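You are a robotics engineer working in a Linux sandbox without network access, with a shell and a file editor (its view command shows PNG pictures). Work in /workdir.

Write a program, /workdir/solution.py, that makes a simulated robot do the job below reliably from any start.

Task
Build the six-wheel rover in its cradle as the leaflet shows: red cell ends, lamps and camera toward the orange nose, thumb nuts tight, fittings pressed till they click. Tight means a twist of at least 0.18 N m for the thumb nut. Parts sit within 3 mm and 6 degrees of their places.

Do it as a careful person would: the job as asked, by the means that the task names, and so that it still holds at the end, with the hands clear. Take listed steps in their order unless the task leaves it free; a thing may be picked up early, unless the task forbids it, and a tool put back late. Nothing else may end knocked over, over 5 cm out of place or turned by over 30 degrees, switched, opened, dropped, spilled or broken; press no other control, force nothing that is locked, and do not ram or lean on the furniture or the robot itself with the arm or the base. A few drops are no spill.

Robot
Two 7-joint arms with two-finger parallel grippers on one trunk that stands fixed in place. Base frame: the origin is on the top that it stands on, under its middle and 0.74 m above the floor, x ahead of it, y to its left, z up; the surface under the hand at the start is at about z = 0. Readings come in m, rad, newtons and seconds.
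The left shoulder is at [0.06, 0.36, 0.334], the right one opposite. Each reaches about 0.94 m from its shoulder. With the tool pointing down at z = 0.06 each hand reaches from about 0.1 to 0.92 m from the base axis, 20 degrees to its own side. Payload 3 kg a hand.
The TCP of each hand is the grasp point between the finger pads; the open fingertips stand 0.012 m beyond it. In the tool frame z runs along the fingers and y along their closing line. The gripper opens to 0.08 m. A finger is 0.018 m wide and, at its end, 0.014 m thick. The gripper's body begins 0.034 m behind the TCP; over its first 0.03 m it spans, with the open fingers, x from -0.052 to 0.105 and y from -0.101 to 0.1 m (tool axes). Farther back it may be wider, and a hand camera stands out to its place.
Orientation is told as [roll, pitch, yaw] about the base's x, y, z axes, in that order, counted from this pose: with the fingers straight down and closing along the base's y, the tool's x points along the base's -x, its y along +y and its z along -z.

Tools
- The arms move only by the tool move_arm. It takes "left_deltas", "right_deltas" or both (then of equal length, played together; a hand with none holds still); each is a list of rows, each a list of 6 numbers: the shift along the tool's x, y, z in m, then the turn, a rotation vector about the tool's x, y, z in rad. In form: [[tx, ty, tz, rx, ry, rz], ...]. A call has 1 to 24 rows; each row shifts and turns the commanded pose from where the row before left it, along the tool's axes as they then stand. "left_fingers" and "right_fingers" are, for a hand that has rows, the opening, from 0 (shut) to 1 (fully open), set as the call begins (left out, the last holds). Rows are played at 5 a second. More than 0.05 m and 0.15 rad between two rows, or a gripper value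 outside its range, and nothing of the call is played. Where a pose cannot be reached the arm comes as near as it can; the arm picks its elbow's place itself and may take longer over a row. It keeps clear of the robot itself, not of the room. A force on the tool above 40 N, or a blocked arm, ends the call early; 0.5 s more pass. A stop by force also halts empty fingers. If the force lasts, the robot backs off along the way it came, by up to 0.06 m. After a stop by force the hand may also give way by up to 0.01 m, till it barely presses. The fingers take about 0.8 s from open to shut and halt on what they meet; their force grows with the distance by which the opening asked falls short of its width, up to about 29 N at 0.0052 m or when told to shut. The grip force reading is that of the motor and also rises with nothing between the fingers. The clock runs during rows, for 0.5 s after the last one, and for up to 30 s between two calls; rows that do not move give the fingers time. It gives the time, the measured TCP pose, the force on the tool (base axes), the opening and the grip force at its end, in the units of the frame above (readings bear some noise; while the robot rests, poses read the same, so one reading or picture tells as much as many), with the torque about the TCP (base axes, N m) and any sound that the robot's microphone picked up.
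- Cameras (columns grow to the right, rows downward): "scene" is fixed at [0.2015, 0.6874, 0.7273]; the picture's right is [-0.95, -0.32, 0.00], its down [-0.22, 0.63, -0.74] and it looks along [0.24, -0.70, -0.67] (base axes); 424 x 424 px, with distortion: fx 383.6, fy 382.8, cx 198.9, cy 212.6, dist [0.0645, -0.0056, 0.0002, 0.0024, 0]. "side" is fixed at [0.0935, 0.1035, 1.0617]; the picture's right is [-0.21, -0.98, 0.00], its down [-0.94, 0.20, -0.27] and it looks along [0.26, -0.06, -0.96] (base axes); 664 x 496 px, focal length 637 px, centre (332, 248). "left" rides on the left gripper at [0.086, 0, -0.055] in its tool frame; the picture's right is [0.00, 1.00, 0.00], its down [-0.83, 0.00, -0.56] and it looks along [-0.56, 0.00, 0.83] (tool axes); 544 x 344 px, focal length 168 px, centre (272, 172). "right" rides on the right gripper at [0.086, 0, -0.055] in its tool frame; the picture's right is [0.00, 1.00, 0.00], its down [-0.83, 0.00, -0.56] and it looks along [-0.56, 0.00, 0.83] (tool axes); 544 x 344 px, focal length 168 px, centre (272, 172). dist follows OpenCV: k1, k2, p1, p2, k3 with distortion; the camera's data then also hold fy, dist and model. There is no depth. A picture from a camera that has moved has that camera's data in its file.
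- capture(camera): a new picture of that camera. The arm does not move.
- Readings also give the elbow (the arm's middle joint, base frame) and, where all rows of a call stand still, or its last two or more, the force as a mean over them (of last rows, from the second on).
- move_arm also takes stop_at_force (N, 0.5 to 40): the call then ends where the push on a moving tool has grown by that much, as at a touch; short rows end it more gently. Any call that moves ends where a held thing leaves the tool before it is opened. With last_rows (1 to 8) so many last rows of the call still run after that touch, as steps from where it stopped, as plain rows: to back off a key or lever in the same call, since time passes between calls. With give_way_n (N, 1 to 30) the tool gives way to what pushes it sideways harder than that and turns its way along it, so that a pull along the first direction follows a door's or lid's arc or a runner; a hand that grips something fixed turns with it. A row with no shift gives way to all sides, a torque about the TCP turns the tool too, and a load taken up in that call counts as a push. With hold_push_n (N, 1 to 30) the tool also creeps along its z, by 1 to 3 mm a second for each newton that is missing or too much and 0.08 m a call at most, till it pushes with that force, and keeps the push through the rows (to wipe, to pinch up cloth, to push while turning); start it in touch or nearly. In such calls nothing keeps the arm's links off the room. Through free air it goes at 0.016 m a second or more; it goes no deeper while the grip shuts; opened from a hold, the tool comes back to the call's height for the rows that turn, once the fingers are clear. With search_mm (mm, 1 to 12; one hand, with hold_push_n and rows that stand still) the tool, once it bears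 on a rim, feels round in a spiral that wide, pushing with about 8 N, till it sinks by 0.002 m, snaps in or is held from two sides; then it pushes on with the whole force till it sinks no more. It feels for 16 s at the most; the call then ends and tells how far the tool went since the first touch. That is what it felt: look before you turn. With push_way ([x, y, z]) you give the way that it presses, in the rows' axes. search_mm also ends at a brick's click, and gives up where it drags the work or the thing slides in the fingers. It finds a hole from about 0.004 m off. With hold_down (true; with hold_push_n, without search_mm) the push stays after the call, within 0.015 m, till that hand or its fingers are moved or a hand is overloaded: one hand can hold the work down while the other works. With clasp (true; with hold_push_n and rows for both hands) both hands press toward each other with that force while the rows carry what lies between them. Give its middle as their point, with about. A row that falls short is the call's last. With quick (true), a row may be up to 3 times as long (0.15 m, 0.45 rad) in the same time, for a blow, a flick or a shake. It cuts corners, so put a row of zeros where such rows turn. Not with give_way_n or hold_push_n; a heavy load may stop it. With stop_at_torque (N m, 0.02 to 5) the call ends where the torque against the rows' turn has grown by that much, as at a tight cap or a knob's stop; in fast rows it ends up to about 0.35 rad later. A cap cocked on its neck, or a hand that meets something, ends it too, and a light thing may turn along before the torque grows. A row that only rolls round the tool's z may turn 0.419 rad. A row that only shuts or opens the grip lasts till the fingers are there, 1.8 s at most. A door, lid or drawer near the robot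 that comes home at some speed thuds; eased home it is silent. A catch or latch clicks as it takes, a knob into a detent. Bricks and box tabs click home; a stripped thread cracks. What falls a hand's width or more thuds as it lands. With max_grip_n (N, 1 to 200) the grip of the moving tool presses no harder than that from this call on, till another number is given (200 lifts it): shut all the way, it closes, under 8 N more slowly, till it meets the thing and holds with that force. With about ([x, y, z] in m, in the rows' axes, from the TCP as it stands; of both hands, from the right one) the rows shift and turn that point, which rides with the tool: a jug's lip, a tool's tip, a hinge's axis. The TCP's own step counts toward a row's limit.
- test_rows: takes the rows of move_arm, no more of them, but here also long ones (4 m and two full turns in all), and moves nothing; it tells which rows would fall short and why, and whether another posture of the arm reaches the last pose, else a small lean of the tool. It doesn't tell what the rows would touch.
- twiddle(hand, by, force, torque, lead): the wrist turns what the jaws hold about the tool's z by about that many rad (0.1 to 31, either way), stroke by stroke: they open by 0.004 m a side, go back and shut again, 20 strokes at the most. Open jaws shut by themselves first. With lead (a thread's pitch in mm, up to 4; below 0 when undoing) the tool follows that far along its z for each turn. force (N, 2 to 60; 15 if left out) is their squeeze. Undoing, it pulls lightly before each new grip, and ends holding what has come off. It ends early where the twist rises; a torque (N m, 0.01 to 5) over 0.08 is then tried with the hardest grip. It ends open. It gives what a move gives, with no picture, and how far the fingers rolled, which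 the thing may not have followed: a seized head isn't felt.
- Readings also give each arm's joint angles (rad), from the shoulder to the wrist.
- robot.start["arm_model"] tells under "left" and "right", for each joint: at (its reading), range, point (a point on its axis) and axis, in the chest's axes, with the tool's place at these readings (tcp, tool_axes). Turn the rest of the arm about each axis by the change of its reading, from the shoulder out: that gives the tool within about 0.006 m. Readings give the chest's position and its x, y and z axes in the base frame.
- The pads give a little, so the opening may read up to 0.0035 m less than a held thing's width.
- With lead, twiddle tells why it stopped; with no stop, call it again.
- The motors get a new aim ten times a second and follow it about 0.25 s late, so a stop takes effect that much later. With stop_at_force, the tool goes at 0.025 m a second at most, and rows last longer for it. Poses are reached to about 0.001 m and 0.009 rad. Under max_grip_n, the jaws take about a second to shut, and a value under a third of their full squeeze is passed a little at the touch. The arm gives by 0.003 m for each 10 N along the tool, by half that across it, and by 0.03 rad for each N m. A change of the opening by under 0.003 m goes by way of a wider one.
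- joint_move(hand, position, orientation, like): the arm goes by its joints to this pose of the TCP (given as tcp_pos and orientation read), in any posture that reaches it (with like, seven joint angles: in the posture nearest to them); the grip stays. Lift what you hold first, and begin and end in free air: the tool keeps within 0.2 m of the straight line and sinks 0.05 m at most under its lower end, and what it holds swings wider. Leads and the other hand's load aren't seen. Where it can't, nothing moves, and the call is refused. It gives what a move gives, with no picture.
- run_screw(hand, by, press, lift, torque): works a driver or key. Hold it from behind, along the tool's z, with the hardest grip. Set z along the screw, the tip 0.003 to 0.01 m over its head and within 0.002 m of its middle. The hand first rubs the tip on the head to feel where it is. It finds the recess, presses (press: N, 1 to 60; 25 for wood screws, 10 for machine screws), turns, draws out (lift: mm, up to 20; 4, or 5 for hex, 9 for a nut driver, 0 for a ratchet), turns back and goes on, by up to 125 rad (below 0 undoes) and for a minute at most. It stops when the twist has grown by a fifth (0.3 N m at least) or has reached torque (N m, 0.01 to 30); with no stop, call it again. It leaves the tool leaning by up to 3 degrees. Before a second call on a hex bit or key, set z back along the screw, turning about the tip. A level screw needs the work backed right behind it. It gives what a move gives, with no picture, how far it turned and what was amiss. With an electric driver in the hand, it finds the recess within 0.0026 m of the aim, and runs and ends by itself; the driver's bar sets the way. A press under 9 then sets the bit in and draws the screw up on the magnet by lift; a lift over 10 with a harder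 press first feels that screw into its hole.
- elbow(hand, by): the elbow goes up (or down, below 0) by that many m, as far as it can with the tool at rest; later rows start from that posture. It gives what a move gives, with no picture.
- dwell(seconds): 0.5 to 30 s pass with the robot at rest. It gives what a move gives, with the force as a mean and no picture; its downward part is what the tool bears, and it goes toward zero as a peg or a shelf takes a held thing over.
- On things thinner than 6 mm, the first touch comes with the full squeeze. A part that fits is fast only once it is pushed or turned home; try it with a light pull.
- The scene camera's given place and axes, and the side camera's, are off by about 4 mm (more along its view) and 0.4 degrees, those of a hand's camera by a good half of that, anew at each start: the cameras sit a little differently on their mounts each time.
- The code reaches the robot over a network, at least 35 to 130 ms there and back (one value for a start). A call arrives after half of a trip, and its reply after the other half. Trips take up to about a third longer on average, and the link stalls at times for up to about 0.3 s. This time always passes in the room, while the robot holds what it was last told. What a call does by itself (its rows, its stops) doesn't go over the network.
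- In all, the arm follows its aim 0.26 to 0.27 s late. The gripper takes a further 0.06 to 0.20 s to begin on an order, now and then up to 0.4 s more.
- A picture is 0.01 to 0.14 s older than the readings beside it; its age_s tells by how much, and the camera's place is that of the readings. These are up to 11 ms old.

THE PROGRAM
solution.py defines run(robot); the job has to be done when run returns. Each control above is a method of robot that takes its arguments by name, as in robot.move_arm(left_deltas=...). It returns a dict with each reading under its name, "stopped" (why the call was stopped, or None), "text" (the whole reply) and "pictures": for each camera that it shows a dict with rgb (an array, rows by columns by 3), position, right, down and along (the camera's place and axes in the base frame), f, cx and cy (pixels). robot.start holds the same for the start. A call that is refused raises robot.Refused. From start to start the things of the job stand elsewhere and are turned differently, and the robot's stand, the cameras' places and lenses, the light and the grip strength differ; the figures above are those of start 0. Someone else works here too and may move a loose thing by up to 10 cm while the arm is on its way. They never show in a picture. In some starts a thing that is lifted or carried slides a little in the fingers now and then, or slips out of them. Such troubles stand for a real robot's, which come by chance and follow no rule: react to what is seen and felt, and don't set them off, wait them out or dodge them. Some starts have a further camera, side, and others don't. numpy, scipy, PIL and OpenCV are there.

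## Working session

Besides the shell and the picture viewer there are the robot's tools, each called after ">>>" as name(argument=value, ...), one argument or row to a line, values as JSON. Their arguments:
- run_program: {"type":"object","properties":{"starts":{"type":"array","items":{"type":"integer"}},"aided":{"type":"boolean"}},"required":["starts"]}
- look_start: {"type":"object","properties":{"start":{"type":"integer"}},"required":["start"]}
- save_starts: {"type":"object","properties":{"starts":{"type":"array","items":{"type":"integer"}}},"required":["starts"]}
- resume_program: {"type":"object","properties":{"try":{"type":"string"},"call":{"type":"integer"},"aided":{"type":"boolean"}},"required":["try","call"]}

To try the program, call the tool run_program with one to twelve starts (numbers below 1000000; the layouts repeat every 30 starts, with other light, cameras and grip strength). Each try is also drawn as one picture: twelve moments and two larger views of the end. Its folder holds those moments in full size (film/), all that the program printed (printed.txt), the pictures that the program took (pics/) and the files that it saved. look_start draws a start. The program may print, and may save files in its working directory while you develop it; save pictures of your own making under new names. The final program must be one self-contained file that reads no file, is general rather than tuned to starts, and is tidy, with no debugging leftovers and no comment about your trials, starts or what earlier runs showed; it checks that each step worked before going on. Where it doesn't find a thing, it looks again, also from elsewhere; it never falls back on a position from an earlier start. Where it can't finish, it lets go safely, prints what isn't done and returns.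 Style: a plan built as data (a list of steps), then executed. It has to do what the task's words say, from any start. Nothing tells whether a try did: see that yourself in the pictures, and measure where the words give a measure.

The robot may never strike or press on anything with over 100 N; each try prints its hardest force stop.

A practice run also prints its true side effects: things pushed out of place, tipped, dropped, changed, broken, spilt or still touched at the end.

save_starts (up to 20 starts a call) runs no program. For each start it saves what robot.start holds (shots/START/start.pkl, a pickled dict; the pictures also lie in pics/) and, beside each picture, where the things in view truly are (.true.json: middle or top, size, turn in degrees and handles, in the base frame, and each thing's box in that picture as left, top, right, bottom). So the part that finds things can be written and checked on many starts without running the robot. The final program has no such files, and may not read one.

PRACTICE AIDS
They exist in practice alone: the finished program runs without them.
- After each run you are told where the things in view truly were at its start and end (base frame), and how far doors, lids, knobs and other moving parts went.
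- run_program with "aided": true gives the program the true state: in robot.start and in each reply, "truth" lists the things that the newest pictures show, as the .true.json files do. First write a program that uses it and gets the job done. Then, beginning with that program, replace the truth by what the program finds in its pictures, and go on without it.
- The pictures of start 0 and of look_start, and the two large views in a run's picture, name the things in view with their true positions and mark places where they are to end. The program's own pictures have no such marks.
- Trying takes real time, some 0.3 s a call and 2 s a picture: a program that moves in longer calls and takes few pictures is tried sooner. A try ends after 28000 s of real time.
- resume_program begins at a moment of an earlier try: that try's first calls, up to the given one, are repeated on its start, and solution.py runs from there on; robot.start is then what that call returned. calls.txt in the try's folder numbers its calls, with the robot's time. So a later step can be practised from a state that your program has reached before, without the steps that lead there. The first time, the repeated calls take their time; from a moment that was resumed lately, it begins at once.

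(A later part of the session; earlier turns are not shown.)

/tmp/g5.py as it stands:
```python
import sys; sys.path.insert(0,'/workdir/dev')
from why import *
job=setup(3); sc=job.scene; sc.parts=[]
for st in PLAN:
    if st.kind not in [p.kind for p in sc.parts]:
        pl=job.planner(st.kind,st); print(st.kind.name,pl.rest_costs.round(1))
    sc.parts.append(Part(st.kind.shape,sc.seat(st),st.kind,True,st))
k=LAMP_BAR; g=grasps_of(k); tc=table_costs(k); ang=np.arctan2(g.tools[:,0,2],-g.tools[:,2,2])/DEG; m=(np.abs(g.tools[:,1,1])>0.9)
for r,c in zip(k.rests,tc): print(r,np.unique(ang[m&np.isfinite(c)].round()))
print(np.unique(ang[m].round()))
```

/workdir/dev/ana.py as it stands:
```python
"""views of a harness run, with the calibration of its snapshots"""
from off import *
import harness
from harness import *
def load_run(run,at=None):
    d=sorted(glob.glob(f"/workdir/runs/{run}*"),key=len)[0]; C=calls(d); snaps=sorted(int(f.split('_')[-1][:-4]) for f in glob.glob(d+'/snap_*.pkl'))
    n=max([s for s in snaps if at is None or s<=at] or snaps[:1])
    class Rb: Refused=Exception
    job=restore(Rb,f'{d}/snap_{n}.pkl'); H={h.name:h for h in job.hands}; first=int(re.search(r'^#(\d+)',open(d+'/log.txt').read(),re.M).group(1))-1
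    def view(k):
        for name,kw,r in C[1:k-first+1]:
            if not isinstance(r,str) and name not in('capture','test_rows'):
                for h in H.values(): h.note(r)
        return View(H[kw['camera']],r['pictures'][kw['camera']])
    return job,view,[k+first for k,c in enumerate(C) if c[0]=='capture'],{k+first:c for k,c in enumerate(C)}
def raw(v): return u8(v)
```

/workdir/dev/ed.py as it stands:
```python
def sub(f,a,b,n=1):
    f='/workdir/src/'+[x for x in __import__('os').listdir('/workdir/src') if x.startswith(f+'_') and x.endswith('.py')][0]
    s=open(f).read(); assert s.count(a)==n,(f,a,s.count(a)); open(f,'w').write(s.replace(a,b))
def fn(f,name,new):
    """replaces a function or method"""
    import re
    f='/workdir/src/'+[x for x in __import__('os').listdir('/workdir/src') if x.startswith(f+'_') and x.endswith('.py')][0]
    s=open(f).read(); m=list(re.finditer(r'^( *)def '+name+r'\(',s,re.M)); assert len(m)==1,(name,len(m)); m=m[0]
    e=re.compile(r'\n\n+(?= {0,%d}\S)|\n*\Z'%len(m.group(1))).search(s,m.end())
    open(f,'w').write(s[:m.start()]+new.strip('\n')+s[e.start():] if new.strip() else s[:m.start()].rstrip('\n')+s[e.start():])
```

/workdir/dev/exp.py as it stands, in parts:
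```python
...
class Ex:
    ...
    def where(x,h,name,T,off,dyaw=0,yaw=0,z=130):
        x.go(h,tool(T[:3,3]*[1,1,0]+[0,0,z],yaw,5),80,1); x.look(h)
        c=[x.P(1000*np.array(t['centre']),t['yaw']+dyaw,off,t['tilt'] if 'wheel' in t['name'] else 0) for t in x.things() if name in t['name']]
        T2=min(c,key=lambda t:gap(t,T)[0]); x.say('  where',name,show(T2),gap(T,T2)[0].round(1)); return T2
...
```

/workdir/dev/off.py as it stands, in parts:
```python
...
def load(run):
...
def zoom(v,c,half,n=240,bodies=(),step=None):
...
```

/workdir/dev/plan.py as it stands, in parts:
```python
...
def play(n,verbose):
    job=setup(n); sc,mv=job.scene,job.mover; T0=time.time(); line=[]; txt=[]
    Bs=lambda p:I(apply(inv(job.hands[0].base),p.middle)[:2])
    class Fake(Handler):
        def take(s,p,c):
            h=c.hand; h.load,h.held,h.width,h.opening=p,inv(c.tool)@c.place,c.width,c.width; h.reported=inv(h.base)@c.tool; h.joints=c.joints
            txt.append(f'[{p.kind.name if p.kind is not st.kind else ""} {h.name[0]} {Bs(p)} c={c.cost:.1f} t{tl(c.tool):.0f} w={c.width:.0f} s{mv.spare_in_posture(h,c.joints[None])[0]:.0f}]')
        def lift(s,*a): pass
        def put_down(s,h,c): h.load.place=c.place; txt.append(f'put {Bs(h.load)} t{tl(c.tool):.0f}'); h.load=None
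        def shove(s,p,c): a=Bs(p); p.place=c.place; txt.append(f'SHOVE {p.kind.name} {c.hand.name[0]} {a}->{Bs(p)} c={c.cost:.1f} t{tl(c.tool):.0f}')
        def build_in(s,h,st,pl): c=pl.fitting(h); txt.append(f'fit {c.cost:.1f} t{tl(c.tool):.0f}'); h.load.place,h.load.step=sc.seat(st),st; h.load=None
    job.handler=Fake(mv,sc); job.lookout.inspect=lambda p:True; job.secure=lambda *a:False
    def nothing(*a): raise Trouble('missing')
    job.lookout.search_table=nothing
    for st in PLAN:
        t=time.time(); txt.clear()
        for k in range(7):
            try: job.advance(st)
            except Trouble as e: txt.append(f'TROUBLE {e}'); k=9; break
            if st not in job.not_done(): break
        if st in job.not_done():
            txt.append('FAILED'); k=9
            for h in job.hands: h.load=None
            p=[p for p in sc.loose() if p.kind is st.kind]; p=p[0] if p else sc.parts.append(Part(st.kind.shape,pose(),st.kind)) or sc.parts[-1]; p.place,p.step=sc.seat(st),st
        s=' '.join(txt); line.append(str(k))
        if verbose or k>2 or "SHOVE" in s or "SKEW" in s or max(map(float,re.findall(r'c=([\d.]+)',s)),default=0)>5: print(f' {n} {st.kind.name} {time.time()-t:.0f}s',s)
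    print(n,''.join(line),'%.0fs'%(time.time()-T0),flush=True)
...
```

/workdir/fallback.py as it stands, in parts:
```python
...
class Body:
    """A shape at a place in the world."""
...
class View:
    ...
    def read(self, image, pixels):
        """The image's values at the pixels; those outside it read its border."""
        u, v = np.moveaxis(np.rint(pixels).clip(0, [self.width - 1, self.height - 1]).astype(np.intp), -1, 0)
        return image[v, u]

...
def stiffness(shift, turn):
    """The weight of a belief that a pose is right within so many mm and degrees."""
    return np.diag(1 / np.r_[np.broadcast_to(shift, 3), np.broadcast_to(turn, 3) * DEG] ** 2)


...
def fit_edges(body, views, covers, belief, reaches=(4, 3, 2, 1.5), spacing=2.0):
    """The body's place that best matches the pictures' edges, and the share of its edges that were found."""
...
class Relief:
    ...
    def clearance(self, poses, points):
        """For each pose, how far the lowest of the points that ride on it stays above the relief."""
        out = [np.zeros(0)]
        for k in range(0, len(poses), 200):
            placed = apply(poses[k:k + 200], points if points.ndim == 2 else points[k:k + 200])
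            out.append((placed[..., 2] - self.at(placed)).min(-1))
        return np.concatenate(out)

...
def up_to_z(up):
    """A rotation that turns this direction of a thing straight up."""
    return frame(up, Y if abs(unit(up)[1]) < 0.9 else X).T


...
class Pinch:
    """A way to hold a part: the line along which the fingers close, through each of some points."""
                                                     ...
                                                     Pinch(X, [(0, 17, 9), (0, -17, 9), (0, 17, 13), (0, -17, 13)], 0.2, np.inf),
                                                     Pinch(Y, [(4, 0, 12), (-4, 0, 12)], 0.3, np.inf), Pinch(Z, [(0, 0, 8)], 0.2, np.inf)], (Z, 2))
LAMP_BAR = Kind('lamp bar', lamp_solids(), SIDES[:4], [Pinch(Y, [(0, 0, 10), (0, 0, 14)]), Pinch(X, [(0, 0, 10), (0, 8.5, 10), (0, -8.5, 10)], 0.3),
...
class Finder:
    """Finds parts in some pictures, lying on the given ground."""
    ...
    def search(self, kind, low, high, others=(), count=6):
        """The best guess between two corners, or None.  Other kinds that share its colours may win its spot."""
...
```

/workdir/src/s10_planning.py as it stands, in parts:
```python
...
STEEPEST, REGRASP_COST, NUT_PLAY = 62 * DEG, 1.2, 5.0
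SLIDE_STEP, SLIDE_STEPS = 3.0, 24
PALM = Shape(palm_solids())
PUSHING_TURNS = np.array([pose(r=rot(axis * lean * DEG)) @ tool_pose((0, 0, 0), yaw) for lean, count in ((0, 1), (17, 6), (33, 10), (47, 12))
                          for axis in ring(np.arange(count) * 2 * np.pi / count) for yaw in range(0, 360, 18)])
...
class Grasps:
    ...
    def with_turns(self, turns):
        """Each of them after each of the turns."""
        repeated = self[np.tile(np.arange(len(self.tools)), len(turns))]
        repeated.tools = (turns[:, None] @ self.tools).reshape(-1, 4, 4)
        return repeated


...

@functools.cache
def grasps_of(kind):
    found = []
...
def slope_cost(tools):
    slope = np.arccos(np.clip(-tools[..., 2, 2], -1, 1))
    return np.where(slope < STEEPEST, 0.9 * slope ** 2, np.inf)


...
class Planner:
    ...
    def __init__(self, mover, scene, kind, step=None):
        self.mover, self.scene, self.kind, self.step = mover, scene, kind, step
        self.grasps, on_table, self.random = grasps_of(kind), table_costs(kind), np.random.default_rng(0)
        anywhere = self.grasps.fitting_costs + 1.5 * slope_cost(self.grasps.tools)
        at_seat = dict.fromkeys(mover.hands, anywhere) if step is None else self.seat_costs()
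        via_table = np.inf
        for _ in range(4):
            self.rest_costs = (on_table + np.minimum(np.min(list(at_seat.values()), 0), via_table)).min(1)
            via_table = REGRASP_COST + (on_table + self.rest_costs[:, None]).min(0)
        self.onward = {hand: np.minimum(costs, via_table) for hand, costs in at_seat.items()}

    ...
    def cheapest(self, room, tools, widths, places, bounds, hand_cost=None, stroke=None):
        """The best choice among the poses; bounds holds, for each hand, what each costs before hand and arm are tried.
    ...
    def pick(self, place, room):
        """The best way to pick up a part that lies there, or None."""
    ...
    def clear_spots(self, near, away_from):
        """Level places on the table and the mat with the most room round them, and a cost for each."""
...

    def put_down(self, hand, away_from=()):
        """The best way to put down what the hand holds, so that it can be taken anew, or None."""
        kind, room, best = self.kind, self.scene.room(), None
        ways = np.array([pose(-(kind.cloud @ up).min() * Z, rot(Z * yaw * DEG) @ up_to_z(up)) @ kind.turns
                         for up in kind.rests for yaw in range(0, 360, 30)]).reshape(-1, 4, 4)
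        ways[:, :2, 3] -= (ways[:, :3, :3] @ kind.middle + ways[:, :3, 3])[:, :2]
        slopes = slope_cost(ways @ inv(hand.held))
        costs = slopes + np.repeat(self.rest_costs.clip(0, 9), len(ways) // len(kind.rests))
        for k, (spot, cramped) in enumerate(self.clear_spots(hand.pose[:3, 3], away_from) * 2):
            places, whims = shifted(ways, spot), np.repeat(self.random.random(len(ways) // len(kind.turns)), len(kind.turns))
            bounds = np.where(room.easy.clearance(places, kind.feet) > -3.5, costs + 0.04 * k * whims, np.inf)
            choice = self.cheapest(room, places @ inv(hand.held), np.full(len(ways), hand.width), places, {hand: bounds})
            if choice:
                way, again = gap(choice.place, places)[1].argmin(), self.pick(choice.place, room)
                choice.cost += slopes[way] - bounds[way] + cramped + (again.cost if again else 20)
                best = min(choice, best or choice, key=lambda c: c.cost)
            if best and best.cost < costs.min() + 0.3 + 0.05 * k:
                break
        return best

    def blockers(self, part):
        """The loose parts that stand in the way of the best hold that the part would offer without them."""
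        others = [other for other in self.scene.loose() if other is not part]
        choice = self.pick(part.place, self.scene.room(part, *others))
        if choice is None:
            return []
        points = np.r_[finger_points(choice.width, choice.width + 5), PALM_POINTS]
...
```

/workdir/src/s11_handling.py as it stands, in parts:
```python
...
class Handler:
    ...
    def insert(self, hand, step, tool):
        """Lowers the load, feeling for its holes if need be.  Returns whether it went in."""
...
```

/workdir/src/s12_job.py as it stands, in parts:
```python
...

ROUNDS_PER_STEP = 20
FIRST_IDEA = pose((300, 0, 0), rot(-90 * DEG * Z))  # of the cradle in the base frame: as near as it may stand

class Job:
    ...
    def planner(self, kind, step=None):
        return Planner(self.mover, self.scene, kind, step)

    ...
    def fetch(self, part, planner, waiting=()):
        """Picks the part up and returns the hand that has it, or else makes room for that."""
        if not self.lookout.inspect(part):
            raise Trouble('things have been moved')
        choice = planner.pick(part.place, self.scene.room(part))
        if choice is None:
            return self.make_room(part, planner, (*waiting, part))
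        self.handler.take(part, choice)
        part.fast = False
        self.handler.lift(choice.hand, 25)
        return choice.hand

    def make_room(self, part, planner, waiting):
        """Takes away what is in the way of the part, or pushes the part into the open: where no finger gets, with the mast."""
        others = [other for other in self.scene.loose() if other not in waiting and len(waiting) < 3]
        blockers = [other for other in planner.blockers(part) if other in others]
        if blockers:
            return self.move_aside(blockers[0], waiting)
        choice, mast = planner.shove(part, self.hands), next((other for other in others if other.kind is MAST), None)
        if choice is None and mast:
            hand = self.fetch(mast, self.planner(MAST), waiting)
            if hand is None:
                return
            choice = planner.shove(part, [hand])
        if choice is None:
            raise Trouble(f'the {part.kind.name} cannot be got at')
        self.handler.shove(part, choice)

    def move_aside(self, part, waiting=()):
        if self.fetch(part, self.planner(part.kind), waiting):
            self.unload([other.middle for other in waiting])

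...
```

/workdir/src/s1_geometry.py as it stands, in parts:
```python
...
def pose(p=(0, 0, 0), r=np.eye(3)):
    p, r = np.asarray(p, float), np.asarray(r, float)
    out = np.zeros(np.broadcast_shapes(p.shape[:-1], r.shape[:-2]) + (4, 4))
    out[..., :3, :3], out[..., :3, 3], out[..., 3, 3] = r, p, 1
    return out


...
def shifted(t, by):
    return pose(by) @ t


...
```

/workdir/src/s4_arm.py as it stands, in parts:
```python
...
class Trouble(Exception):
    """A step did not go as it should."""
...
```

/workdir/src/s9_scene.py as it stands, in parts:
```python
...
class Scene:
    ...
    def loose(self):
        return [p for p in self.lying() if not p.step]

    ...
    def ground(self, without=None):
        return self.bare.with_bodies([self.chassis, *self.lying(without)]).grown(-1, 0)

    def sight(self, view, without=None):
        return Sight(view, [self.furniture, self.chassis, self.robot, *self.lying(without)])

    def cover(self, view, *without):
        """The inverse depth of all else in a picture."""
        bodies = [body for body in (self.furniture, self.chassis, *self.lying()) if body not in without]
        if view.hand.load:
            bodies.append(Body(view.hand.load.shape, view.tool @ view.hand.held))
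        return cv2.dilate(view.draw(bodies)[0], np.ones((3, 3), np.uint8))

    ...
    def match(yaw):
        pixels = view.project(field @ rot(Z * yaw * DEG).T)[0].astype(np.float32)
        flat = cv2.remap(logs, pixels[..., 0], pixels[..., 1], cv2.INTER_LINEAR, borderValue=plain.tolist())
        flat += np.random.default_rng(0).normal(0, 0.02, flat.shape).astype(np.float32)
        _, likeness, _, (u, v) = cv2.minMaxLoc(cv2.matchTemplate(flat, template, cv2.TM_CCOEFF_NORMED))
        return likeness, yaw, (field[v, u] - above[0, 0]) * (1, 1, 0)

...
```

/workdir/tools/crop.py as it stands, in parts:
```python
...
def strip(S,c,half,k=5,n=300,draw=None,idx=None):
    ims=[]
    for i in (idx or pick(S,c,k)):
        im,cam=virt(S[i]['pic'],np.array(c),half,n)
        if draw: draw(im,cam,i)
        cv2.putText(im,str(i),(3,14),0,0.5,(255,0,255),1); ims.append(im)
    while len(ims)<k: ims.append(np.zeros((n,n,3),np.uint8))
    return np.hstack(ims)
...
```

```bash
cd /workdir; cat > /tmp/p5.py <<'E'
import sys; sys.path.insert(0,'/workdir/dev')
from ed import *
sub('s10','''@functools.cache
def table_costs(kind):''','''def settings(kind, tools, up, tip):
    """For each grasp, the part's pose on the table if it is tipped out of this rest about the pads' line, and
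    what that costs: it has to fall back to the rest when it is let go."""
    turns = [up_to_z(up) @ rot(share * tip * tools[:, :3, 1]) for share in (1, 1.4)]
    depth, deeper = (((kind.balance - kind.feet) @ turn[:, 2].T).max(0) for turn in turns)
    falls_back = (deeper > depth) & (np.abs(tools[:, :3, 1] @ up) < 0.1)
    return pose(np.outer(depth - turns[0][:, 2] @ kind.balance, Z), turns[0]), np.where(falls_back, TIPPING_COST, np.inf) if tip else 0 * depth


@functools.cache
def table_costs(kind, tip):''')
fn('s10','table_costs','''
def table_costs(kind, tip):
    """For each of a kind's ways to rest, the cost of each grasp on a clear table."""
    grasps, out = grasps_of(kind), []
    turned = grasps.with_turns(kind.turns)
    for up in kind.rests:
        places, costs = settings(kind, turned.tools, up, tip)
        tools = places @ turned.tools
        upward = tools[:, 2, :3]
        lowest = np.minimum((upward @ np.array([(x, 0, PAD_TIP) for x in (-9, 9)]).T).min(1) - np.abs(upward[:, 1]) * (turned.widths / 2 + 20),
                            (upward @ PALM.corners.reshape(-1, 3).T).min(1) - 3)
        out.append(np.where(tools[:, 2, 3] + lowest > 1.5, costs + slope_cost(tools), np.inf).reshape(len(kind.turns), -1).min(0))
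    return np.array(out) + grasps.costs
''')
sub('s10','''SLIDE_STEP, SLIDE_STEPS = 3.0, 24
''','''SLIDE_STEP, SLIDE_STEPS = 3.0, 24
TIPS, TIPPING_COST = (0, 21 * DEG, -21 * DEG), 1.5
''')
sub('s10','''        self.grasps, on_table, self.random = grasps_of(kind), table_costs(kind), np.random.default_rng(0)
''','''        self.grasps, self.random = grasps_of(kind), np.random.default_rng(0)
        taking, putting = table_costs(kind, 0), np.min([table_costs(kind, tip) for tip in TIPS], 0)
''')
sub('s10','''            self.rest_costs = (on_table + np.minimum(np.min(list(at_seat.values()), 0), via_table)).min(1)
            via_table = REGRASP_COST + (on_table + self.rest_costs[:, None]).min(0)''','''            self.rest_costs = (taking + np.minimum(np.min(list(at_seat.values()), 0), via_table)).min(1)
            via_table = REGRASP_COST + (putting + self.rest_costs[:, None]).min(0)''')
fn('s10','put_down','''
    def put_down(self, hand, away_from=()):
        """The best way to put down what the hand holds, so that it can be taken anew, or None."""
        kind, room, best = self.kind, self.scene.room(), None
        yaws = pose(r=rot(np.outer(np.arange(12) * np.pi / 6, Z)))[:, None]
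        options = [[settings(kind, kind.turns @ inv(hand.held), up, tip) for up in kind.rests] for tip in TIPS]
        ways = np.array([[yaws @ places @ kind.turns for places, _ in row] for row in options])
        ways[..., :2, 3] -= (ways[..., :3, :3] @ kind.middle + ways[..., :3, 3])[..., :2]
        efforts = slope_cost(ways @ inv(hand.held)) + np.array([[cost for _, cost in row] for row in options])[:, :, None]
        costs = efforts + self.rest_costs.clip(0, 12)[:, None, None]
        possible = np.isfinite(costs)
        ways, settled, efforts, costs = ways[possible], np.broadcast_to(ways[0], ways.shape)[possible], efforts[possible], costs[possible]
        for k, (spot, cramped) in enumerate(self.clear_spots(hand.pose[:3, 3], away_from) * 2 * possible.any()):
            places, whims = shifted(ways, spot), self.random.random(possible.shape[1:3] + (1,))
            bounds = costs + 0.04 * k * np.broadcast_to(whims, possible.shape)[possible]
            bounds[room.easy.clearance(places, kind.feet) < -3.5] = np.inf
            choice = self.cheapest(room, places @ inv(hand.held), np.full(len(ways), hand.width), places, {hand: bounds})
            if choice:
                way = gap(choice.place, places)[1].argmin()
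                again = self.pick(shifted(settled[way], spot), room)
                choice.cost += efforts[way] - bounds[way] + cramped + (again.cost if again else 20)
                best = min(choice, best or choice, key=lambda c: c.cost)
            if best and best.cost < costs.min() + 0.3 + 0.05 * k:
                break
        return best
''')
sub('s10','* 2 * possible.any()):','* 2 if possible.any() else ()):')
fn('s12','make_room','''
    def make_room(self, part, planner, waiting):
        """Takes away what is in the way of the part, or pushes the part into the open: where no finger gets, with the mast."""
        others = sorted((other for other in self.scene.loose() if other not in waiting and len(waiting) < 3),
                        key=lambda other: np.linalg.norm(other.middle - part.middle))
        blockers, mast = [other for other in planner.blockers(part) if other in others], [other for other in others if other.kind is MAST]
        choice = None if blockers else planner.shove(part, self.hands)
        if choice is None:
            for other in blockers or [other for other in others if np.linalg.norm(other.middle - part.middle) < NEIGHBOURHOOD]:
                return self.move_aside(other, waiting)
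        if choice is None and mast:
            hand = self.fetch(mast[0], self.planner(MAST), waiting)
            if hand is None:
                return
            choice = planner.shove(part, [hand])
        if choice is None:
            raise Trouble(f'the {part.kind.name} cannot be got at')
        self.handler.shove(part, choice)
''')
sub('s12','ROUNDS_PER_STEP = 20\n','ROUNDS_PER_STEP, NEIGHBOURHOOD = 20, 125.0\n')
E
python /tmp/p5.py; python /tmp/g5.py 2>&1 | head -13
sed -i 's/def put_down(s,h,c): h.load.place=c.place;/def put_down(s,h,c): k=h.load.kind; u=c.place[2,:3]; r=k.rests[(k.rests@u).argmax()]; R=c.place[:3,:3]@rot(np.cross(r,u)\/np.sinc(np.arccos((r@u).clip(-1,1))\/np.pi)); txt.append("TIP"*int(r@u<0.99)); P=pose(apply(c.place,k.middle)-R@k.middle,R); h.load.place=shifted(P,Z*(apply(c.place,k.cloud)[:,2].min()-apply(P,k.cloud)[:,2].min()));/; s/"SKEW" in s/"TIP" in s/' dev/plan.py
(timeout 500 python dev/plan.py q 20 9 > /tmp/o1.txt 2>&1 &  timeout 500 python dev/plan.py q 2 7 > /tmp/o2.txt 2>&1; wait); cat /tmp/o1.txt /tmp/o2.txt | cut -c1-520
```

```text
cell [0.2]
blue wheel [0.6 0.9 2.  3.8 4.9 3.7 2.  0.9 0.8 4.3 2.2 2.2 3.1 2. ]
yellow wheel [0.6 0.9 2.  3.7 4.8 3.8 2.  0.9 0.8 4.2 2.4 2.5 3.1 2. ]
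bumper [0.  3.6 3.6 inf]
lamp bar [0.  3.5 3.4 7. ]
deck [0.]
thumb nut [0.3 3.9]
canister [0.  1.4 4.8]
solar panel [ 0. inf]
dish [0.  0.9 3.4]
whip [0.6 4.4]
mast [0.  1.4 1.4 1.8 1.8]
camera [0.  1.4 1.3 4.7 1.9 2. ]
 20 cell 7s SHOVE cell l [538, 338]->[528, 335] c=3.3 t33 [ l [528, 335] c=2.9 t20 w=18 s129] fit 0.5 t20
 20 yellow wheel 32s [mast l [450, -80] c=0.0 t0 w=11 s182] SHOVE yellow wheel l [171, 424]->[159, 372] c=19.1 t47  put [393, -104] t0 [mast l [393, -104] c=0.0 t0 w=11 s182] SHOVE yellow wheel l [159, 372]->[171, 298] c=3.4 t47  put [393, -104] t0 [ r [171, 298] c=1.8 t30 w=18 s8] fit 0.8 t30
 20 canister 5s [ r [138, 37] c=3.5 t16 w=25 s23] TIP put [378, -299] t9 [ r [378, -299] c=4.8 t40 w=23 s134] TIP put [381, -299] t29 [ r [381, -299] c=2.3 t40 w=25 s131] fit 1.4 t50
20 0100001200000200000 59s
 9 cell 25s [yellow wheel r [313, 397] c=0.6 t2 w=18 s24]  put [161, 155] t0 [mast l [500, -130] c=0.1 t0 w=11 s182] SHOVE cell l [198, 394]->[207, 372] c=19.8 t47  put [485, -142] t0 [yellow wheel r [222, 272] c=1.0 t14 w=57 s21]  put [149, 17] t10 [yellow wheel r [313, 254] c=0.3 t0 w=34 s72]  put [512, 212] t0 [ r [207, 372] c=3.2 t23 w=18 s0] TIP put [254, 311] t20 [ r [254, 311] c=0.2 t0 w=18 s26] fit 0.0 t0
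9 0500001010000000000 35s
 2 cell 11s SHOVE cell r [363, 379]->[369, 331] c=0.6 t33 [ r [369, 331] c=0.2 t3 w=18 s106] fit 0.0 t0
 2 cell 31s [yellow wheel r [214, 296] c=0.4 t9 w=34 s11]  put [131, 92] t0 [mast l [499, -130] c=0.0 t0 w=11 s182] SHOVE cell l [230, 413]->[232, 342] c=1.9 t47  put [503, -196] t0 [ r [232, 342] c=1.0 t7 w=18 s8] fit 0.1 t10
 2 yellow wheel 4s [ l [654, 372] c=6.1 t30 w=18 s182]  put [134, 131] t35 [ r [134, 131] c=4.4 t5 w=18 s29]  put [146, 140] t40 [ r [146, 140] c=3.1 t0 w=18 s31]  put [134, 8] t45 [ r [134, 8] c=1.3 t15 w=18 s27] fit 1.0 t30
 2 lamp bar 1s [ l [232, 33] c=5.8 t39 w=56 s45]  put [188, -172] t40 [ l [188, -172] c=3.7 t20 w=56 s13] TIP put [134, -151] t49 [ l [134, -151] c=0.0 t0 w=56 s26] fit 0.0 t0
2 1200000312000000000 58s
 7 blue wheel 2s [ l [141, -236] c=5.2 t45 w=18 s41]  put [146, -56] t50 [ l [146, -56] c=3.0 t20 w=18 s17]  put [143, -68] t25 [ l [143, -68] c=0.9 t25 w=18 s23] fit 0.5 t20
7 0000200111000000000 13s
```

```bash
cd /workdir; python - <<'E'
import sys; sys.path.insert(0,'/workdir/dev')
from ed import *
sub('s7',"Pinch(Y, [(4, 0, 12), (-4, 0, 12)], 0.3, np.inf), Pinch(Z, [(0, 0, 8)], 0.2, np.inf)], (Z, 2))","Pinch(Y, [(4, 0, 12), (-4, 0, 12), (4, 0, 4), (-4, 0, 4)], 0.3, np.inf),\n                                                     Pinch(Z, [(0, 0, 8)], 0.2, np.inf)], (Z, 2))")
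s=open('dev/plan.py').read()
s=s.replace("r=k.rests[(k.rests@u).argmax()];","rs=(k.rests@k.turns[:,:3,:3]).reshape(-1,3); r=rs[(rs@u).argmax()];")
open('dev/plan.py','w').write(s)
E
(timeout 570 python dev/plan.py q 0 3 4 5 6 7 11 20 > /tmp/o1.txt 2>&1 &  timeout 570 python dev/plan.py q 14 17 22 24 25 27 28 8 1 > /tmp/o2.txt 2>&1; wait); cat /tmp/o1.txt /tmp/o2.txt | cut -c1-400
```

```text
0 1000000010000000000 22s
 3 thumb nut 9s SHOVE thumb nut l [362, 313]->[379, 268] c=0.7 t33 [ r [379, 268] c=0.3 t1 w=24 s125] fit 0.1 t0
3 0000000000001000000 17s
 4 lamp bar 6s SHOVE lamp bar r [560, -202]->[598, -251] c=1.2 t33 [ r [598, -251] c=0.1 t2 w=56 s182] fit 0.0 t0
4 0200010011001000000 20s
 5 cell 8s SHOVE cell r [375, 270]->[390, 242] c=0.8 t17 [ r [390, 242] c=0.5 t4 w=18 s145] fit 0.1 t0
5 1100000000000000000 18s
6 0000010000001000000 12s
 7 blue wheel 3s [ l [141, -236] c=5.2 t45 w=18 s41]  put [146, -56] t50 [ l [146, -56] c=3.0 t20 w=18 s17]  put [143, -68] t25 [ l [143, -68] c=0.9 t25 w=18 s23] fit 0.5 t20
7 0000200111000000000 13s
 11 yellow wheel 12s SHOVE yellow wheel r [257, 376]->[242, 363] c=1.1 t17 [ r [242, 363] c=0.5 t9 w=34 s23] fit 0.2 t10
 11 thumb nut 4s SHOVE thumb nut r [350, 399]->[350, 327] c=0.9 t33 [ r [350, 327] c=0.6 t1 w=24 s74] fit 0.1 t0
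11 0000010110001000000 26s
 20 cell 7s SHOVE cell l [538, 338]->[528, 335] c=3.3 t33 [ l [528, 335] c=2.9 t20 w=18 s129] fit 0.5 t20
 20 yellow wheel 36s [mast l [450, -80] c=0.0 t0 w=11 s182] SHOVE yellow wheel l [171, 424]->[159, 372] c=19.1 t47  put [393, -104] t0 [mast l [393, -104] c=0.0 t0 w=11 s182] SHOVE yellow wheel l [159, 372]->[171, 298] c=3.4 t47  put [393, -104] t0 [ r [171, 298] c=1.8 t30 w=18 s8] fit 0.8 t30
 20 canister 3s [ r [138, 37] c=3.5 t16 w=25 s23] TIP put [378, -299] t9 [ r [378, -299] c=1.6 t50 w=25 s145] fit 0.7 t40
20 0100001200000100000 55s
 14 camera 10s SHOVE camera l [568, -182]->[578, -203] c=0.2 t17 [ l [578, -203] c=0.0 t0 w=42 s182] fit 0.1 t0
14 0001000000000000001 29s
17 0000201000000000000 12s
22 0100000010000100000 11s
24 0010200100001000000 13s
25 0100000100000000000 12s
 27 cell 5s [yellow wheel r [321, 241] c=0.6 t8 w=18 s93]  put [138, 140] t0 [yellow wheel l [467, 196] c=0.6 t9 w=18 s123]  put [462, 59] t0 [ l [424, 275] c=2.7 t32 w=64 s139]  put [540, 212] t10 [ l [540, 212] c=0.2 t0 w=18 s167] fit 0.1 t0
27 1300210010000000000 19s
28 1100100010000000000 12s
 8 yellow wheel 10s SHOVE yellow wheel r [231, 393]->[250, 418] c=1.8 t33 [ r [250, 418] c=1.0 t9 w=18 s13] fit 0.4 t0
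8 0002201100001000000 24s
 1 yellow wheel 11s SHOVE yellow wheel r [243, 377]->[231, 351] c=1.6 t33 [ r [231, 351] c=0.5 t13 w=34 s31] fit 0.2 t10
1 0100000100000000000 21s
```

```bash
cd /workdir; cat dev/lg.py dev/sm.py; python dev/lg.py 030_start14 505 530 | cut -c1-210; grep -n "force on the tool\|F \[[^]]*[3-9][0-9]\." runs/030_start14/log.txt | cut -c1-230 | head
```

```text
"""lg.py RUN [from [to]] [-v]: short view of a log"""
import sys,re,glob
v='-v' in sys.argv; a=[x for x in sys.argv[1:] if x!='-v']
d=sorted(glob.glob(f"/workdir/runs/{a[0]}*"),key=len)[0]; lo=int(a[1]) if len(a)>1 else 0; hi=int(a[2]) if len(a)>2 else 1e9; n=0
for l in open(d+'/log.txt'):
    l=l.rstrip(); m=re.match(r'#(\d+)',l)
    if m:
        n=int(m.group(1))
        if not v and not re.search('stopped|heard|REFUSED|reach|twiddle',l): continue
        l=re.sub(r' push_way=\[.*?\]| t=[\d.]+| move_arm|the (left|right) tool went since the first touch|\((left|right) hand\)|stopped in row \d+ ','',l)
        if not v: l=re.sub(r' F \[.*?\]','',l)
    if lo<=n<=hi: print(l.replace(', ',',').replace('-0.0','0').replace('.0,',',').replace('.0]',']')[:(600 if 'scene' in l and v else 200)])
"""sm.py RUN: one line of troubles per try"""
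import sys,glob,re
for d in sorted(glob.glob(f'/workdir/runs/{sys.argv[1]}_*')):
    n=0; out=[]
    for l in open(d+'/log.txt'):
        m=re.match(r'#(\d+)',l); n=int(m.group(1)) if m else n
        if l.startswith('!!') and not l.startswith(('!! Done','!! Not done')): out.append(f'  #{n} '+re.sub(r'In step \d+, | at x = | mm|; the commanded.*|stopped \(\w+ hand\): |Going on without that: ',' ',l[3:].strip())[:130])
        elif m and re.search(r'heard: (?!snap( \||$))',l): out.append(f'  #{n} '+l[l.index('heard'):].strip()[:40])
        elif l.startswith(('END','Traceback','> shove')): out.append(f'  #{n} '+l.strip()[:110])
    print(d.split('/')[-1]); print('\n'.join(out if len(out)<16 else out[:11]+['  ...']+out[-4:]))
#505 left=5 hold_push_n=20.0 search_mm=4 -> [349.7,98.7,107.2] op 55.5 : [0.0006,0.0013,007] | heard: snap | : it sank and bears again,or is held from two sides; the commanded pose is now the measured
  rel [-1.3  0.2  3.1] F [ 0.1 -0.3  1.4] T [0.02 0.01 0.02]
  fit seat sup 0.84 [-1,0.3,3.2,-0.1,0.1,-0.3]
  height 3.2
== #508 step 8,solar panel at x = 0 mm cpu 67
  fit measure_rover sup 0.73 [0.3,-0.3,0.1,0,0,0]
  fit seat sup 0.77 [-0.6,-0.2,-0.5,2.1,0.7,-0.8]
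  fit seat sup 0.74 [0,0.3,-2,-0.9,0.1,-0.2]
  fit seat sup 0.84 [0.4,0.5,-4.4,-3.2,-0.3,0]
  height 3.6
> take solar panel left c=0.00 tilt 0 w=55.4 g=[0,0,14] at [1,0,92] up [0. 0. 1.]
  fit take sup 0.91 [0.4,0.4,0,-0.1,-0.1,-0.2]
> insert from [0.  0.  3.6]
#518 left=2 stop_at_force=7.0 -> [349.7,96.5,106.1] op 55.0 : force
  rel [0.  0.  3.6] F [ 0.4  0.5 -0.1] T [06 -0.38  0.15]
#519 left=5 hold_push_n=20.0 search_mm=4 -> [349.7,96.5,106.1] op 55.0 : [0001,0,0] | : it sank and bears again,or is held from two sides; the commanded pose is now the measured one
  rel [0.  0.  3.6] F [ 0.4 -0.2  0.8] T [ 0.04 01  0.  ]
#520 left=1 stop_at_force=16.0 -> [349.5,95.9,126] op 55.0 heard: pop
== #520 step 8,solar panel at x = 0 mm cpu 67
> put left c=0.49 tilt 0 w=55.4 g=[2,0,14] at [60,-189,0] up [0. 0. 1.]
  fit fitted sup 0.72 [0.5,-0.1,0.1,0.1,0.5,0.2]
  fit fitted sup 0.73 [-0.1,0,0.5,0.3,0,0.5]
#525 left=2 stop_at_force=3 -> [161.8,40.2,17.1] op 55.0 : force
  route via 1
368:!! In step 4, yellow wheel at x = 70 mm: the right hand did not arrive (stopped in row 1 (right hand): the force on the tool changed by as much as was asked; the commanded pose now lies on the row's line, as far along as the t
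918:#549 t=1174.4 move_arm left=2 stop_at_force=7.0 -> [349.9, 101.0, 107.2] F [-1.2, 1.6, 2.0] op 55.1 stopped in row 2 (left hand): the force on the tool passed its limit at 40 N (the readings are from after the stop); the comma
920:#550 t=1176.0 move_arm left=5 hold_push_n=20.0 push_way=[-0.036, 0.026, 0.999] search_mm=4 -> [349.6, 100.6, 106.1] F [0.3, -0.1, 1.3] op 55.1 the left tool went since the first touch: [-0.0004, -0.0004, -0.0011] | stopped in 
938:#558 t=1184.1 move_arm left=5 hold_push_n=20.0 push_way=[-0.045, 0.019, 0.999] search_mm=4 -> [350.1, 100.6, 106.6] F [-0.5, 2.7, 2.9] op 55.1 the left tool went since the first touch: [0.0, -0.0002, -0.0001] | stopped in row 
955:#565 t=1192.3 move_arm left=5 hold_push_n=20.0 push_way=[-0.05, 0.019, 0.999] search_mm=4 -> [349.6, 101.0, 105.9] F [0.4, 1.5, 0.8] op 55.1 the left tool went since the first touch: [0.0, 0.0001, -0.0008] | heard: snap | stop
```

```bash
cd /workdir; cat > dev/ins.py <<'E'
"""ins.py RUNS...: table of insertions"""
import sys,glob,re,collections
T=collections.defaultdict(list)
for pat in sys.argv[2:]:
  for d in sorted(glob.glob(f'/workdir/runs/{pat}*')):
    cur=None; kind=''; hold=''; n=0
    for l in open(d+'/log.txt'):
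        m=re.match(r'#(\d+)',l); n=int(m.group(1)) if m else n
        if l.startswith('=='): kind=re.search(r'step \d+, (.*) at',l).group(1).replace('blue ','').replace('yellow ',''); cur=None
        elif l.startswith('> offer'): m=re.search(r'(left|right).*tilt (\d+) w=([\d.]+)',l); hold=f'{m.group(1)[0]} t{m.group(2)} w{float(m.group(3)):.0f}'
        elif l.startswith('> insert'): cur=[f"{d.split('start')[-1]}#{n}",hold]; T[kind].append(cur)
        elif cur is not None:
            if l.startswith('  rel'): cur.append('('+','.join('%.1f'%float(x) for x in re.search(r'\[(.*?)\]',l).group(1).split())+')')
            elif l.startswith('  height'): cur.append('h'+l.split()[1])
            elif l.startswith('  tight'): cur.append(l.strip())
            elif l.startswith('#'):
                if 'heard' in l: cur.append(re.search(r'heard: ([^|]*)',l).group(1).strip())
                if 'limit at 40' in l: cur.append('40N')
for k,v in T.items():
    if sys.argv[1]=='all' or k in sys.argv[1]:
        print(k)
        for c in v: print('  ',' '.join(c))
E
python dev/ins.py "cell deck thumb nut canister solar panel dish whip mast camera bumper lamp bar" 027_start5 028_start6 030_start3 030_start11 030_start14 | cut -c1-170
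```

```text
cell
   5#103 r t15 w18 snap (0.2,0.5,3.9) h0.4
   5#145 r t15 w18 (0.4,0.2,9.9) snap (1.1,0.5,-2.5) h-0.1
   6#74 l t0 w18 (1.5,-0.3,4.6) snap (1.8,-0.0,-4.2) h-0.4
   6#98 l t10 w18 (1.3,0.1,3.7) snap (1.0,0.3,-3.3) h-0.3
   3#68 r t10 w18 (-0.2,0.1,4.1) snap (0.2,0.2,0.5) h0.1
   3#95 l t0 w18 snap (-0.1,0.2,4.4) h0.7
   11#75 l t0 w18 snap (-0.6,0.2,3.6) h-0.1
   11#94 l t10 w18 snap (-0.0,-0.3,3.7) h0.4
   14#70 r t10 w18 (-0.8,0.3,3.9) snap (-0.8,0.6,-0.1) h-0.1
   14#99 l t20 w18 snap (-0.4,-0.2,4.8) h0.1
bumper
   5#304 l t10 w56 snap (-0.6,-0.6,0.3) h0.5
   6#324 r t0 w56 snap (-0.2,-0.0,0.5) h0.8
   3#321 r t0 w56 snap (-1.2,0.1,0.4) h0.9
   11#490 l t10 w56 (1.3,-0.1,8.8) snap (-1.4,0.0,0.8) h0.8
   14#348 l t10 w56 snap (-0.3,0.2,0.4) h0.7
lamp bar
   5#331 r t10 w56 (0.2,-0.7,8.8) snap (1.0,-0.8,1.5) h0.4
   6#351 l t0 w56 (-0.4,0.6,8.2) snap (1.4,0.3,0.1) h0.6
   3#342 r t10 w56 snap (0.3,-0.5,0.4) h0.5
   11#513 l t0 w56 snap (0.3,0.3,1.0) h0.6
   14#380 r t0 w56 (0.7,0.6,8.4) snap (2.3,-0.7,0.2) h0.5
deck
   5#351 r t10 w59 (-0.4,0.3,0.4) h0.6
   6#374 l t10 w59 (1.0,0.2,0.2) h0.7
   3#365 r t10 w59 (0.5,-1.0,16.6) (0.8,0.0,-0.9) h0.6
   11#533 l t10 w59 (0.0,-0.6,0.9) h0.6
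   14#402 r t10 w59 (0.5,0.2,0.9) h0.6
thumb nut
   5#380 l t0 w24 (1.2,-0.6,6.7) tight True [ 0.6 -1.2 46. ] h0.6
   5#408 l t0 w24 (0.1,-0.1,11.7) (0.8,-0.6,6.6) tight True [ 1.6 -1.9 48.5] h0.8
   6#404 r t0 w24 (-0.0,0.6,6.2) tight True [ 0.2 -1.6 46.5] h0.1
   6#451 r t0 w24 (0.1,0.4,12.1) (-0.4,0.6,6.1) tight True [ 3.3  0.3 43.2] h0.5
   3#403 r t0 w24 (-0.4,-0.1,5.7) tight True [-1.  -1.1 45.7] h1.1
   3#465 r t0 w24 (0.6,-0.6,11.7) (-0.3,-0.6,5.9) tight True [ 1.2  0.3 46.9] h0.5
   11#555 l t0 w24 (0.7,-0.2,9.1) (-2.0,2.8,3.2) tight True [-6.8  0.5 46.8] h0.1
   11#638 r t0 w24 (-0.7,0.4,6.4) tight True [-1.3  0.8 46.4] h0.2
   14#425 r t0 w24 (0.8,0.4,11.4) (1.3,0.5,6.2) tight True [ 1.7  0.5 46.2] h-0.3
   14#461 l t0 w24 (-0.2,0.8,11.7) (-2.5,0.3,5.6) tight True [-2.6  1.  44.3] h-0.2
canister
   5#431 l t0 w25 (0.3,0.3,-0.1) h-0.0
   6#479 r t10 w25 (0.7,0.3,6.4) (1.7,2.0,1.1) h0.4
   3#496 l t0 w25 (0.6,-0.5,10.0) (0.9,-1.5,3.4)
   3#503 l t2 w25 (-1.1,0.6,10.4) (0.9,-3.2,2.8)
   3#513 l t2 w25 (0.1,0.2,11.7) (1.4,-5.4,3.9)
   3#543 l t0 w25 (0.4,0.3,0.3) h0.2
   11#663 l t0 w25 (-0.1,-0.1,6.2) (1.1,-0.9,0.3) h-0.0
   14#483 l t0 w25 (0.4,0.4,0.5) h0.3
solar panel
   5#454 r t10 w55 (-0.7,0.1,11.6) snap (1.5,0.1,3.8) h3.1
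   6#501 r t0 w55 (0.1,0.5,11.4) snap (1.3,0.4,3.8) h3.2
   6#515 r t0 w55 (0.1,-0.0,2.0) (0.2,-0.1,1.7) (0.1,-0.1,1.7) h3.1
   3#570 r t10 w55 (0.7,1.3,12.1) snap (2.4,0.1,3.9) h3.0
   11#690 r t10 w75 snap (-0.6,1.1,3.1) h3.0
   11#703 r t10 w75 (0.0,0.0,2.1) (1.3,-1.2,2.1) pop
   11#733 r t10 w55 snap (0.2,0.3,3.5) h2.9
   11#746 r t10 w55 (0.0,0.0,2.0) (0.7,0.2,1.9) (0.5,0.3,1.9) h2.9
   11#761 r t10 w55 (-0.0,0.1,2.0) (0.5,0.4,2.2) pop
   11#793 r t10 w55 snap (-0.2,-0.4,1.0) h3.2
   14#503 l t0 w55 (-0.2,-0.4,10.0) snap (-1.3,0.2,3.1) h3.2
   14#517 l t0 w55 (0.0,0.0,3.6) (0.0,0.0,3.6) pop
   14#548 l t0 w55 40N (-0.0,0.7,4.6) (0.4,0.4,3.5)
   14#556 l t3 w55 (0.1,0.8,10.5) 40N (0.2,0.7,4.1)
   14#563 l t3 w55 (0.1,-0.6,11.0) snap (-0.4,-0.0,3.3) h3.5
dish
   5#481 r t10 w42 (0.1,-0.6,8.4) snap (-2.5,2.0,0.4) hinf
   6#542 r t0 w42 (0.2,0.7,9.4) snap (-1.1,1.8,1.7) h0.6
   3#606 l t10 w42 (0.1,0.2,8.3) snap (-1.0,2.4,1.0) h1.1
   11#818 r t0 w42 (-0.2,-0.7,9.7) snap (1.2,0.5,1.4) h0.7
   14#588 l t0 w42 (-0.9,-0.4,8.2) snap (-0.6,1.9,0.3) h0.5
whip
   5#505 r t0 w4 (-1.2,-0.4,11.9) snap (-0.4,-2.4,2.7) h0.2
   6#565 r t0 w4 (-0.6,-0.3,11.8) snap (-0.2,0.4,3.4) h0.9
   3#629 l t0 w4 (-0.5,0.2,11.6) snap (0.5,-2.0,3.0) h-0.1
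   11#839 r t0 w4 (-0.6,0.9,6.3) snap (0.1,0.0,0.3) h0.3
   14#613 r t10 w4 (-0.9,-0.3,11.4) snap (-0.5,-1.6,3.4) h-0.1
mast
   5#528 r t0 w11 snap (-0.5,-0.1,0.1) h0.2
   6#587 r t0 w11 (0.1,0.6,6.4) snap (0.2,0.3,0.2) h0.4
   3#650 l t0 w11 (-0.1,1.3,7.9) snap (1.2,0.3,0.0) h0.9
   11#860 r t0 w11 snap (0.1,-0.2,1.7) h0.4
   14#635 r t0 w11 snap (0.2,0.3,0.5) h0.3
camera
   5#550 r t10 w28 (0.6,-0.0,9.2) snap (-3.0,0.5,1.3) h1.0
   6#612 r t10 w42 snap (-0.4,0.2,0.6) h0.9
   3#674 l t30 w42 snap (0.7,-0.2,1.4) h0.3
   11#885 r t0 w42 snap (0.0,-0.0,1.7) h1.7
   14#666 r t10 w42 snap (0.1,0.5,1.1) h0.7
```

```bash
cd /workdir; for r in 027_start5 028_start6 030_start3 030_start11 030_start14; do awk '/^==/{k=$0; sub(/.*step [0-9]+, /,"",k); sub(/ at.*/,"",k)} /fit seat/{last=$0} /height/{print k, last}' runs/$r/log.txt; done | grep -v wheel | python -c "
import sys,re,collections,numpy as np
np.set_printoptions(suppress=True,precision=1)
T=collections.defaultdict(list)
for l in sys.stdin:
    k=l.split('  ')[0]; T[k].append(eval(l[l.index('['):])+[float(re.search(r'sup ([\d.]+)',l).group(1))])
for k,v in T.items(): print(k,len(v),np.median(v,0),np.std(v,0))
"; sed -n 60,243p src/s1_geometry.py | grep -n "def \|class " ; grep -o '"name": "solar panel"[^}]*' shots/*/pics/000_side.true.json | head -2; python - <<'E'
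import json
for t in json.load(open('/workdir/shots/3/pics/000_scene.true.json'))['things']: print(t['name'],t['centre'],t['size'],t['tilt'])
E
```

```text
cell 10 [ 0.   0.2  0.  -0.1 -0.3  0.   0.9] [0.3 0.3 0.4 0.2 0.7 0.4 0. ]
bumper 5 [-0.6 -0.2  0.8 -0.1  0.  -0.1  0.9] [0.4 0.7 0.1 0.2 0.3 0.3 0.1]
lamp bar 5 [ 0.6 -0.4  0.5  0.2 -0.1 -0.2  0.9] [0.6 0.3 0.2 0.3 0.7 0.3 0.1]
deck 5 [ 0.7  0.4  0.6 -0.2  0.   0.   0.8] [0.3 0.3 0.  0.1 0.  0.2 0. ]
thumb nut 10 [-0.2 -0.5  0.3  0.3 -0.1  0.   0.7] [0.3 0.5 0.4 0.3 0.3 0.  0. ]
canister 5 [ 0.6 -0.1  0.2  0.1  0.4  0.   0.9] [0.2 0.1 0.2 0.1 0.3 0.  0.1]
solar panel 20 [ 0.3  0.2  0.2 -0.6 -0.2  0.2  0.8] [0.5 0.3 3.8 1.3 0.9 0.5 0.1]
dish 6 [-0.2  1.3  0.6 -1.1 -0.4  0.   0.8] [0.6 0.6 1.6 1.  0.4 0.  0.1]
whip 5 [-0.2 -0.3  0.2  0.2 -0.1  0.   0.8] [0.6 0.5 0.4 0.3 0.2 0.  0.1]
mast 5 [-0.1  0.   0.4  0.  -0.4  0.1  0.8] [0.3 0.2 0.2 0.  0.2 0.2 0. ]
camera 5 [-0.1  0.2  0.9  0.1 -0.1  0.1  0.8] [0.5 0.2 0.5 0.2 0.6 0.4 0.1]
4:def gap(a, b):
10:def between(a, b, fractions):
17:def frame(z, y_hint):
24:def sphere_points(n):
30:def ring(angles):
35:class Solid:
43:    def planes(self):
54:    def outline(self, eye, step):
77:    def surface(self, step):
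82:        def cells(half):
109:def box(colour, xs, ys, zs, sharp=True):
115:def rod(colour, radius, span, at=(0, 0), axis=2, sharp=True):
122:def moved(solids, t):
126:class Shape:
129:    def __init__(self, solids):
140:    def cast(self, origins, rays):
159:    def depth_inside(self, points):
163:    def outline(self, eye, step):
168:    def surface(self, step):
178:    def cloud(self, step):
rover deck [0.495, -0.05, 0.036] [0.224, 0.094, 0.035] 0
sample canister [0.259, -0.139, 0.027] [0.025, 0.025, 0.033] 0
green cell [0.216, 0.052, 0.017] [0.065, 0.018, 0.018] 15
green cell [0.468, 0.108, 0.019] [0.065, 0.018, 0.018] 0
yellow wheel unit [0.377, 0.158, 0.039] [0.058, 0.049, 0.058] 0
yellow wheel unit [0.518, 0.305, 0.039] [0.058, 0.049, 0.058] 0
yellow wheel unit [0.604, 0.227, 0.023] [0.058, 0.049, 0.058] 30
blue wheel unit [0.402, -0.34, 0.039] [0.058, 0.049, 0.058] 0
blue wheel unit [0.229, -0.072, 0.039] [0.058, 0.049, 0.058] 0
blue wheel unit [0.362, -0.451, 0.027] [0.058, 0.049, 0.058] 13
headlamp bar [0.491, -0.457, 0.009] [0.018, 0.056, 0.018] 0
rear bumper [0.247, 0.185, 0.018] [0.018, 0.056, 0.016] 0
thumb nut [0.248, 0.272, 0.017] [0.025, 0.025, 0.014] 0
thumb nut [0.362, 0.313, 0.017] [0.025, 0.025, 0.014] 0
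camera mast [0.5, -0.23, 0.055] [0.024, 0.018, 0.09] 0
rover camera [0.233, -0.291, 0.021] [0.024, 0.042, 0.022] 0
```

```bash
cd /workdir; python - <<'E'
import json,glob,collections
S=collections.defaultdict(set)
for f in glob.glob('/workdir/shots/*/pics/*.true.json'):
    for t in json.load(open(f))['things']: S[t['name']].add((tuple(t['size']),round(t['centre'][2],3)) if t['tilt']==0 else None)
for k,v in S.items(): print(k,[x for x in v if x][:4])
E
cat > /tmp/g9.py <<'E'
import sys; sys.path.insert(0,'/workdir/dev')
from ana import *
ims=[]
for run,at in(('030_start3',570),('028_start6',501),('030_start14',503),('027_start5',454)):
    job,view,pics,C=load_run(run,at); log=open(f'/workdir/runs/{run}/log.txt').read()
    j2=load_run(run,at+40)[0]; p=[p for p in job.scene.parts if p.kind is PANEL][0]
    n0=max(s for s in map(int,re.findall(r'== #(\d+)',log)) if s<=at); V=[view(k) for k in pics if n0<k<n0+9][:2]
    f=Finder([job.scene.sight(v,p) for v in V],job.scene.ground(p)); pl,s=fit_edges(p,V,[job.scene.cover(v,p) for v in V],stiffness(3,5),(5,4,3,2,1.5)); print(p.place[:3,3].round(1),pl[:3,3].round(1),s)
    ims.append(zoom(V[-1],p.middle,55,290,[Body(p.shape,pl)]))
cv2.imwrite('/workdir/v/a.png',np.hstack(ims)[...,::-1])
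E
python /tmp/g9.py
```

```text
rover deck [((0.224, 0.094, 0.035), 0.036)]
sample canister [((0.025, 0.025, 0.033), 0.017), ((0.025, 0.025, 0.033), 0.027)]
green cell [((0.065, 0.018, 0.018), 0.019), ((0.065, 0.018, 0.018), 0.009)]
yellow wheel unit [((0.058, 0.049, 0.058), 0.039)]
blue wheel unit [((0.058, 0.049, 0.058), 0.039)]
headlamp bar [((0.018, 0.056, 0.018), 0.019), ((0.018, 0.056, 0.018), 0.009)]
rear bumper [((0.018, 0.056, 0.016), 0.008), ((0.018, 0.056, 0.016), 0.018)]
thumb nut [((0.025, 0.025, 0.014), 0.007), ((0.025, 0.025, 0.014), 0.017)]
camera mast [((0.024, 0.018, 0.09), 0.055)]
rover camera [((0.024, 0.042, 0.022), 0.021), ((0.024, 0.042, 0.022), 0.011)]
[266.2 201.1   7.8] [266.8 200.6  10.8] 0.977804414900097
[324.6 149.4  11.1] [324.5 148.6  10.2] 0.8676239111574168
[256.9  90.9  10.9] [257.3  91.9   9.9] 0.9284248233978329
[389.4 157.3   7.3] [390.  156.8   7.8] 0.8568281938325991
```

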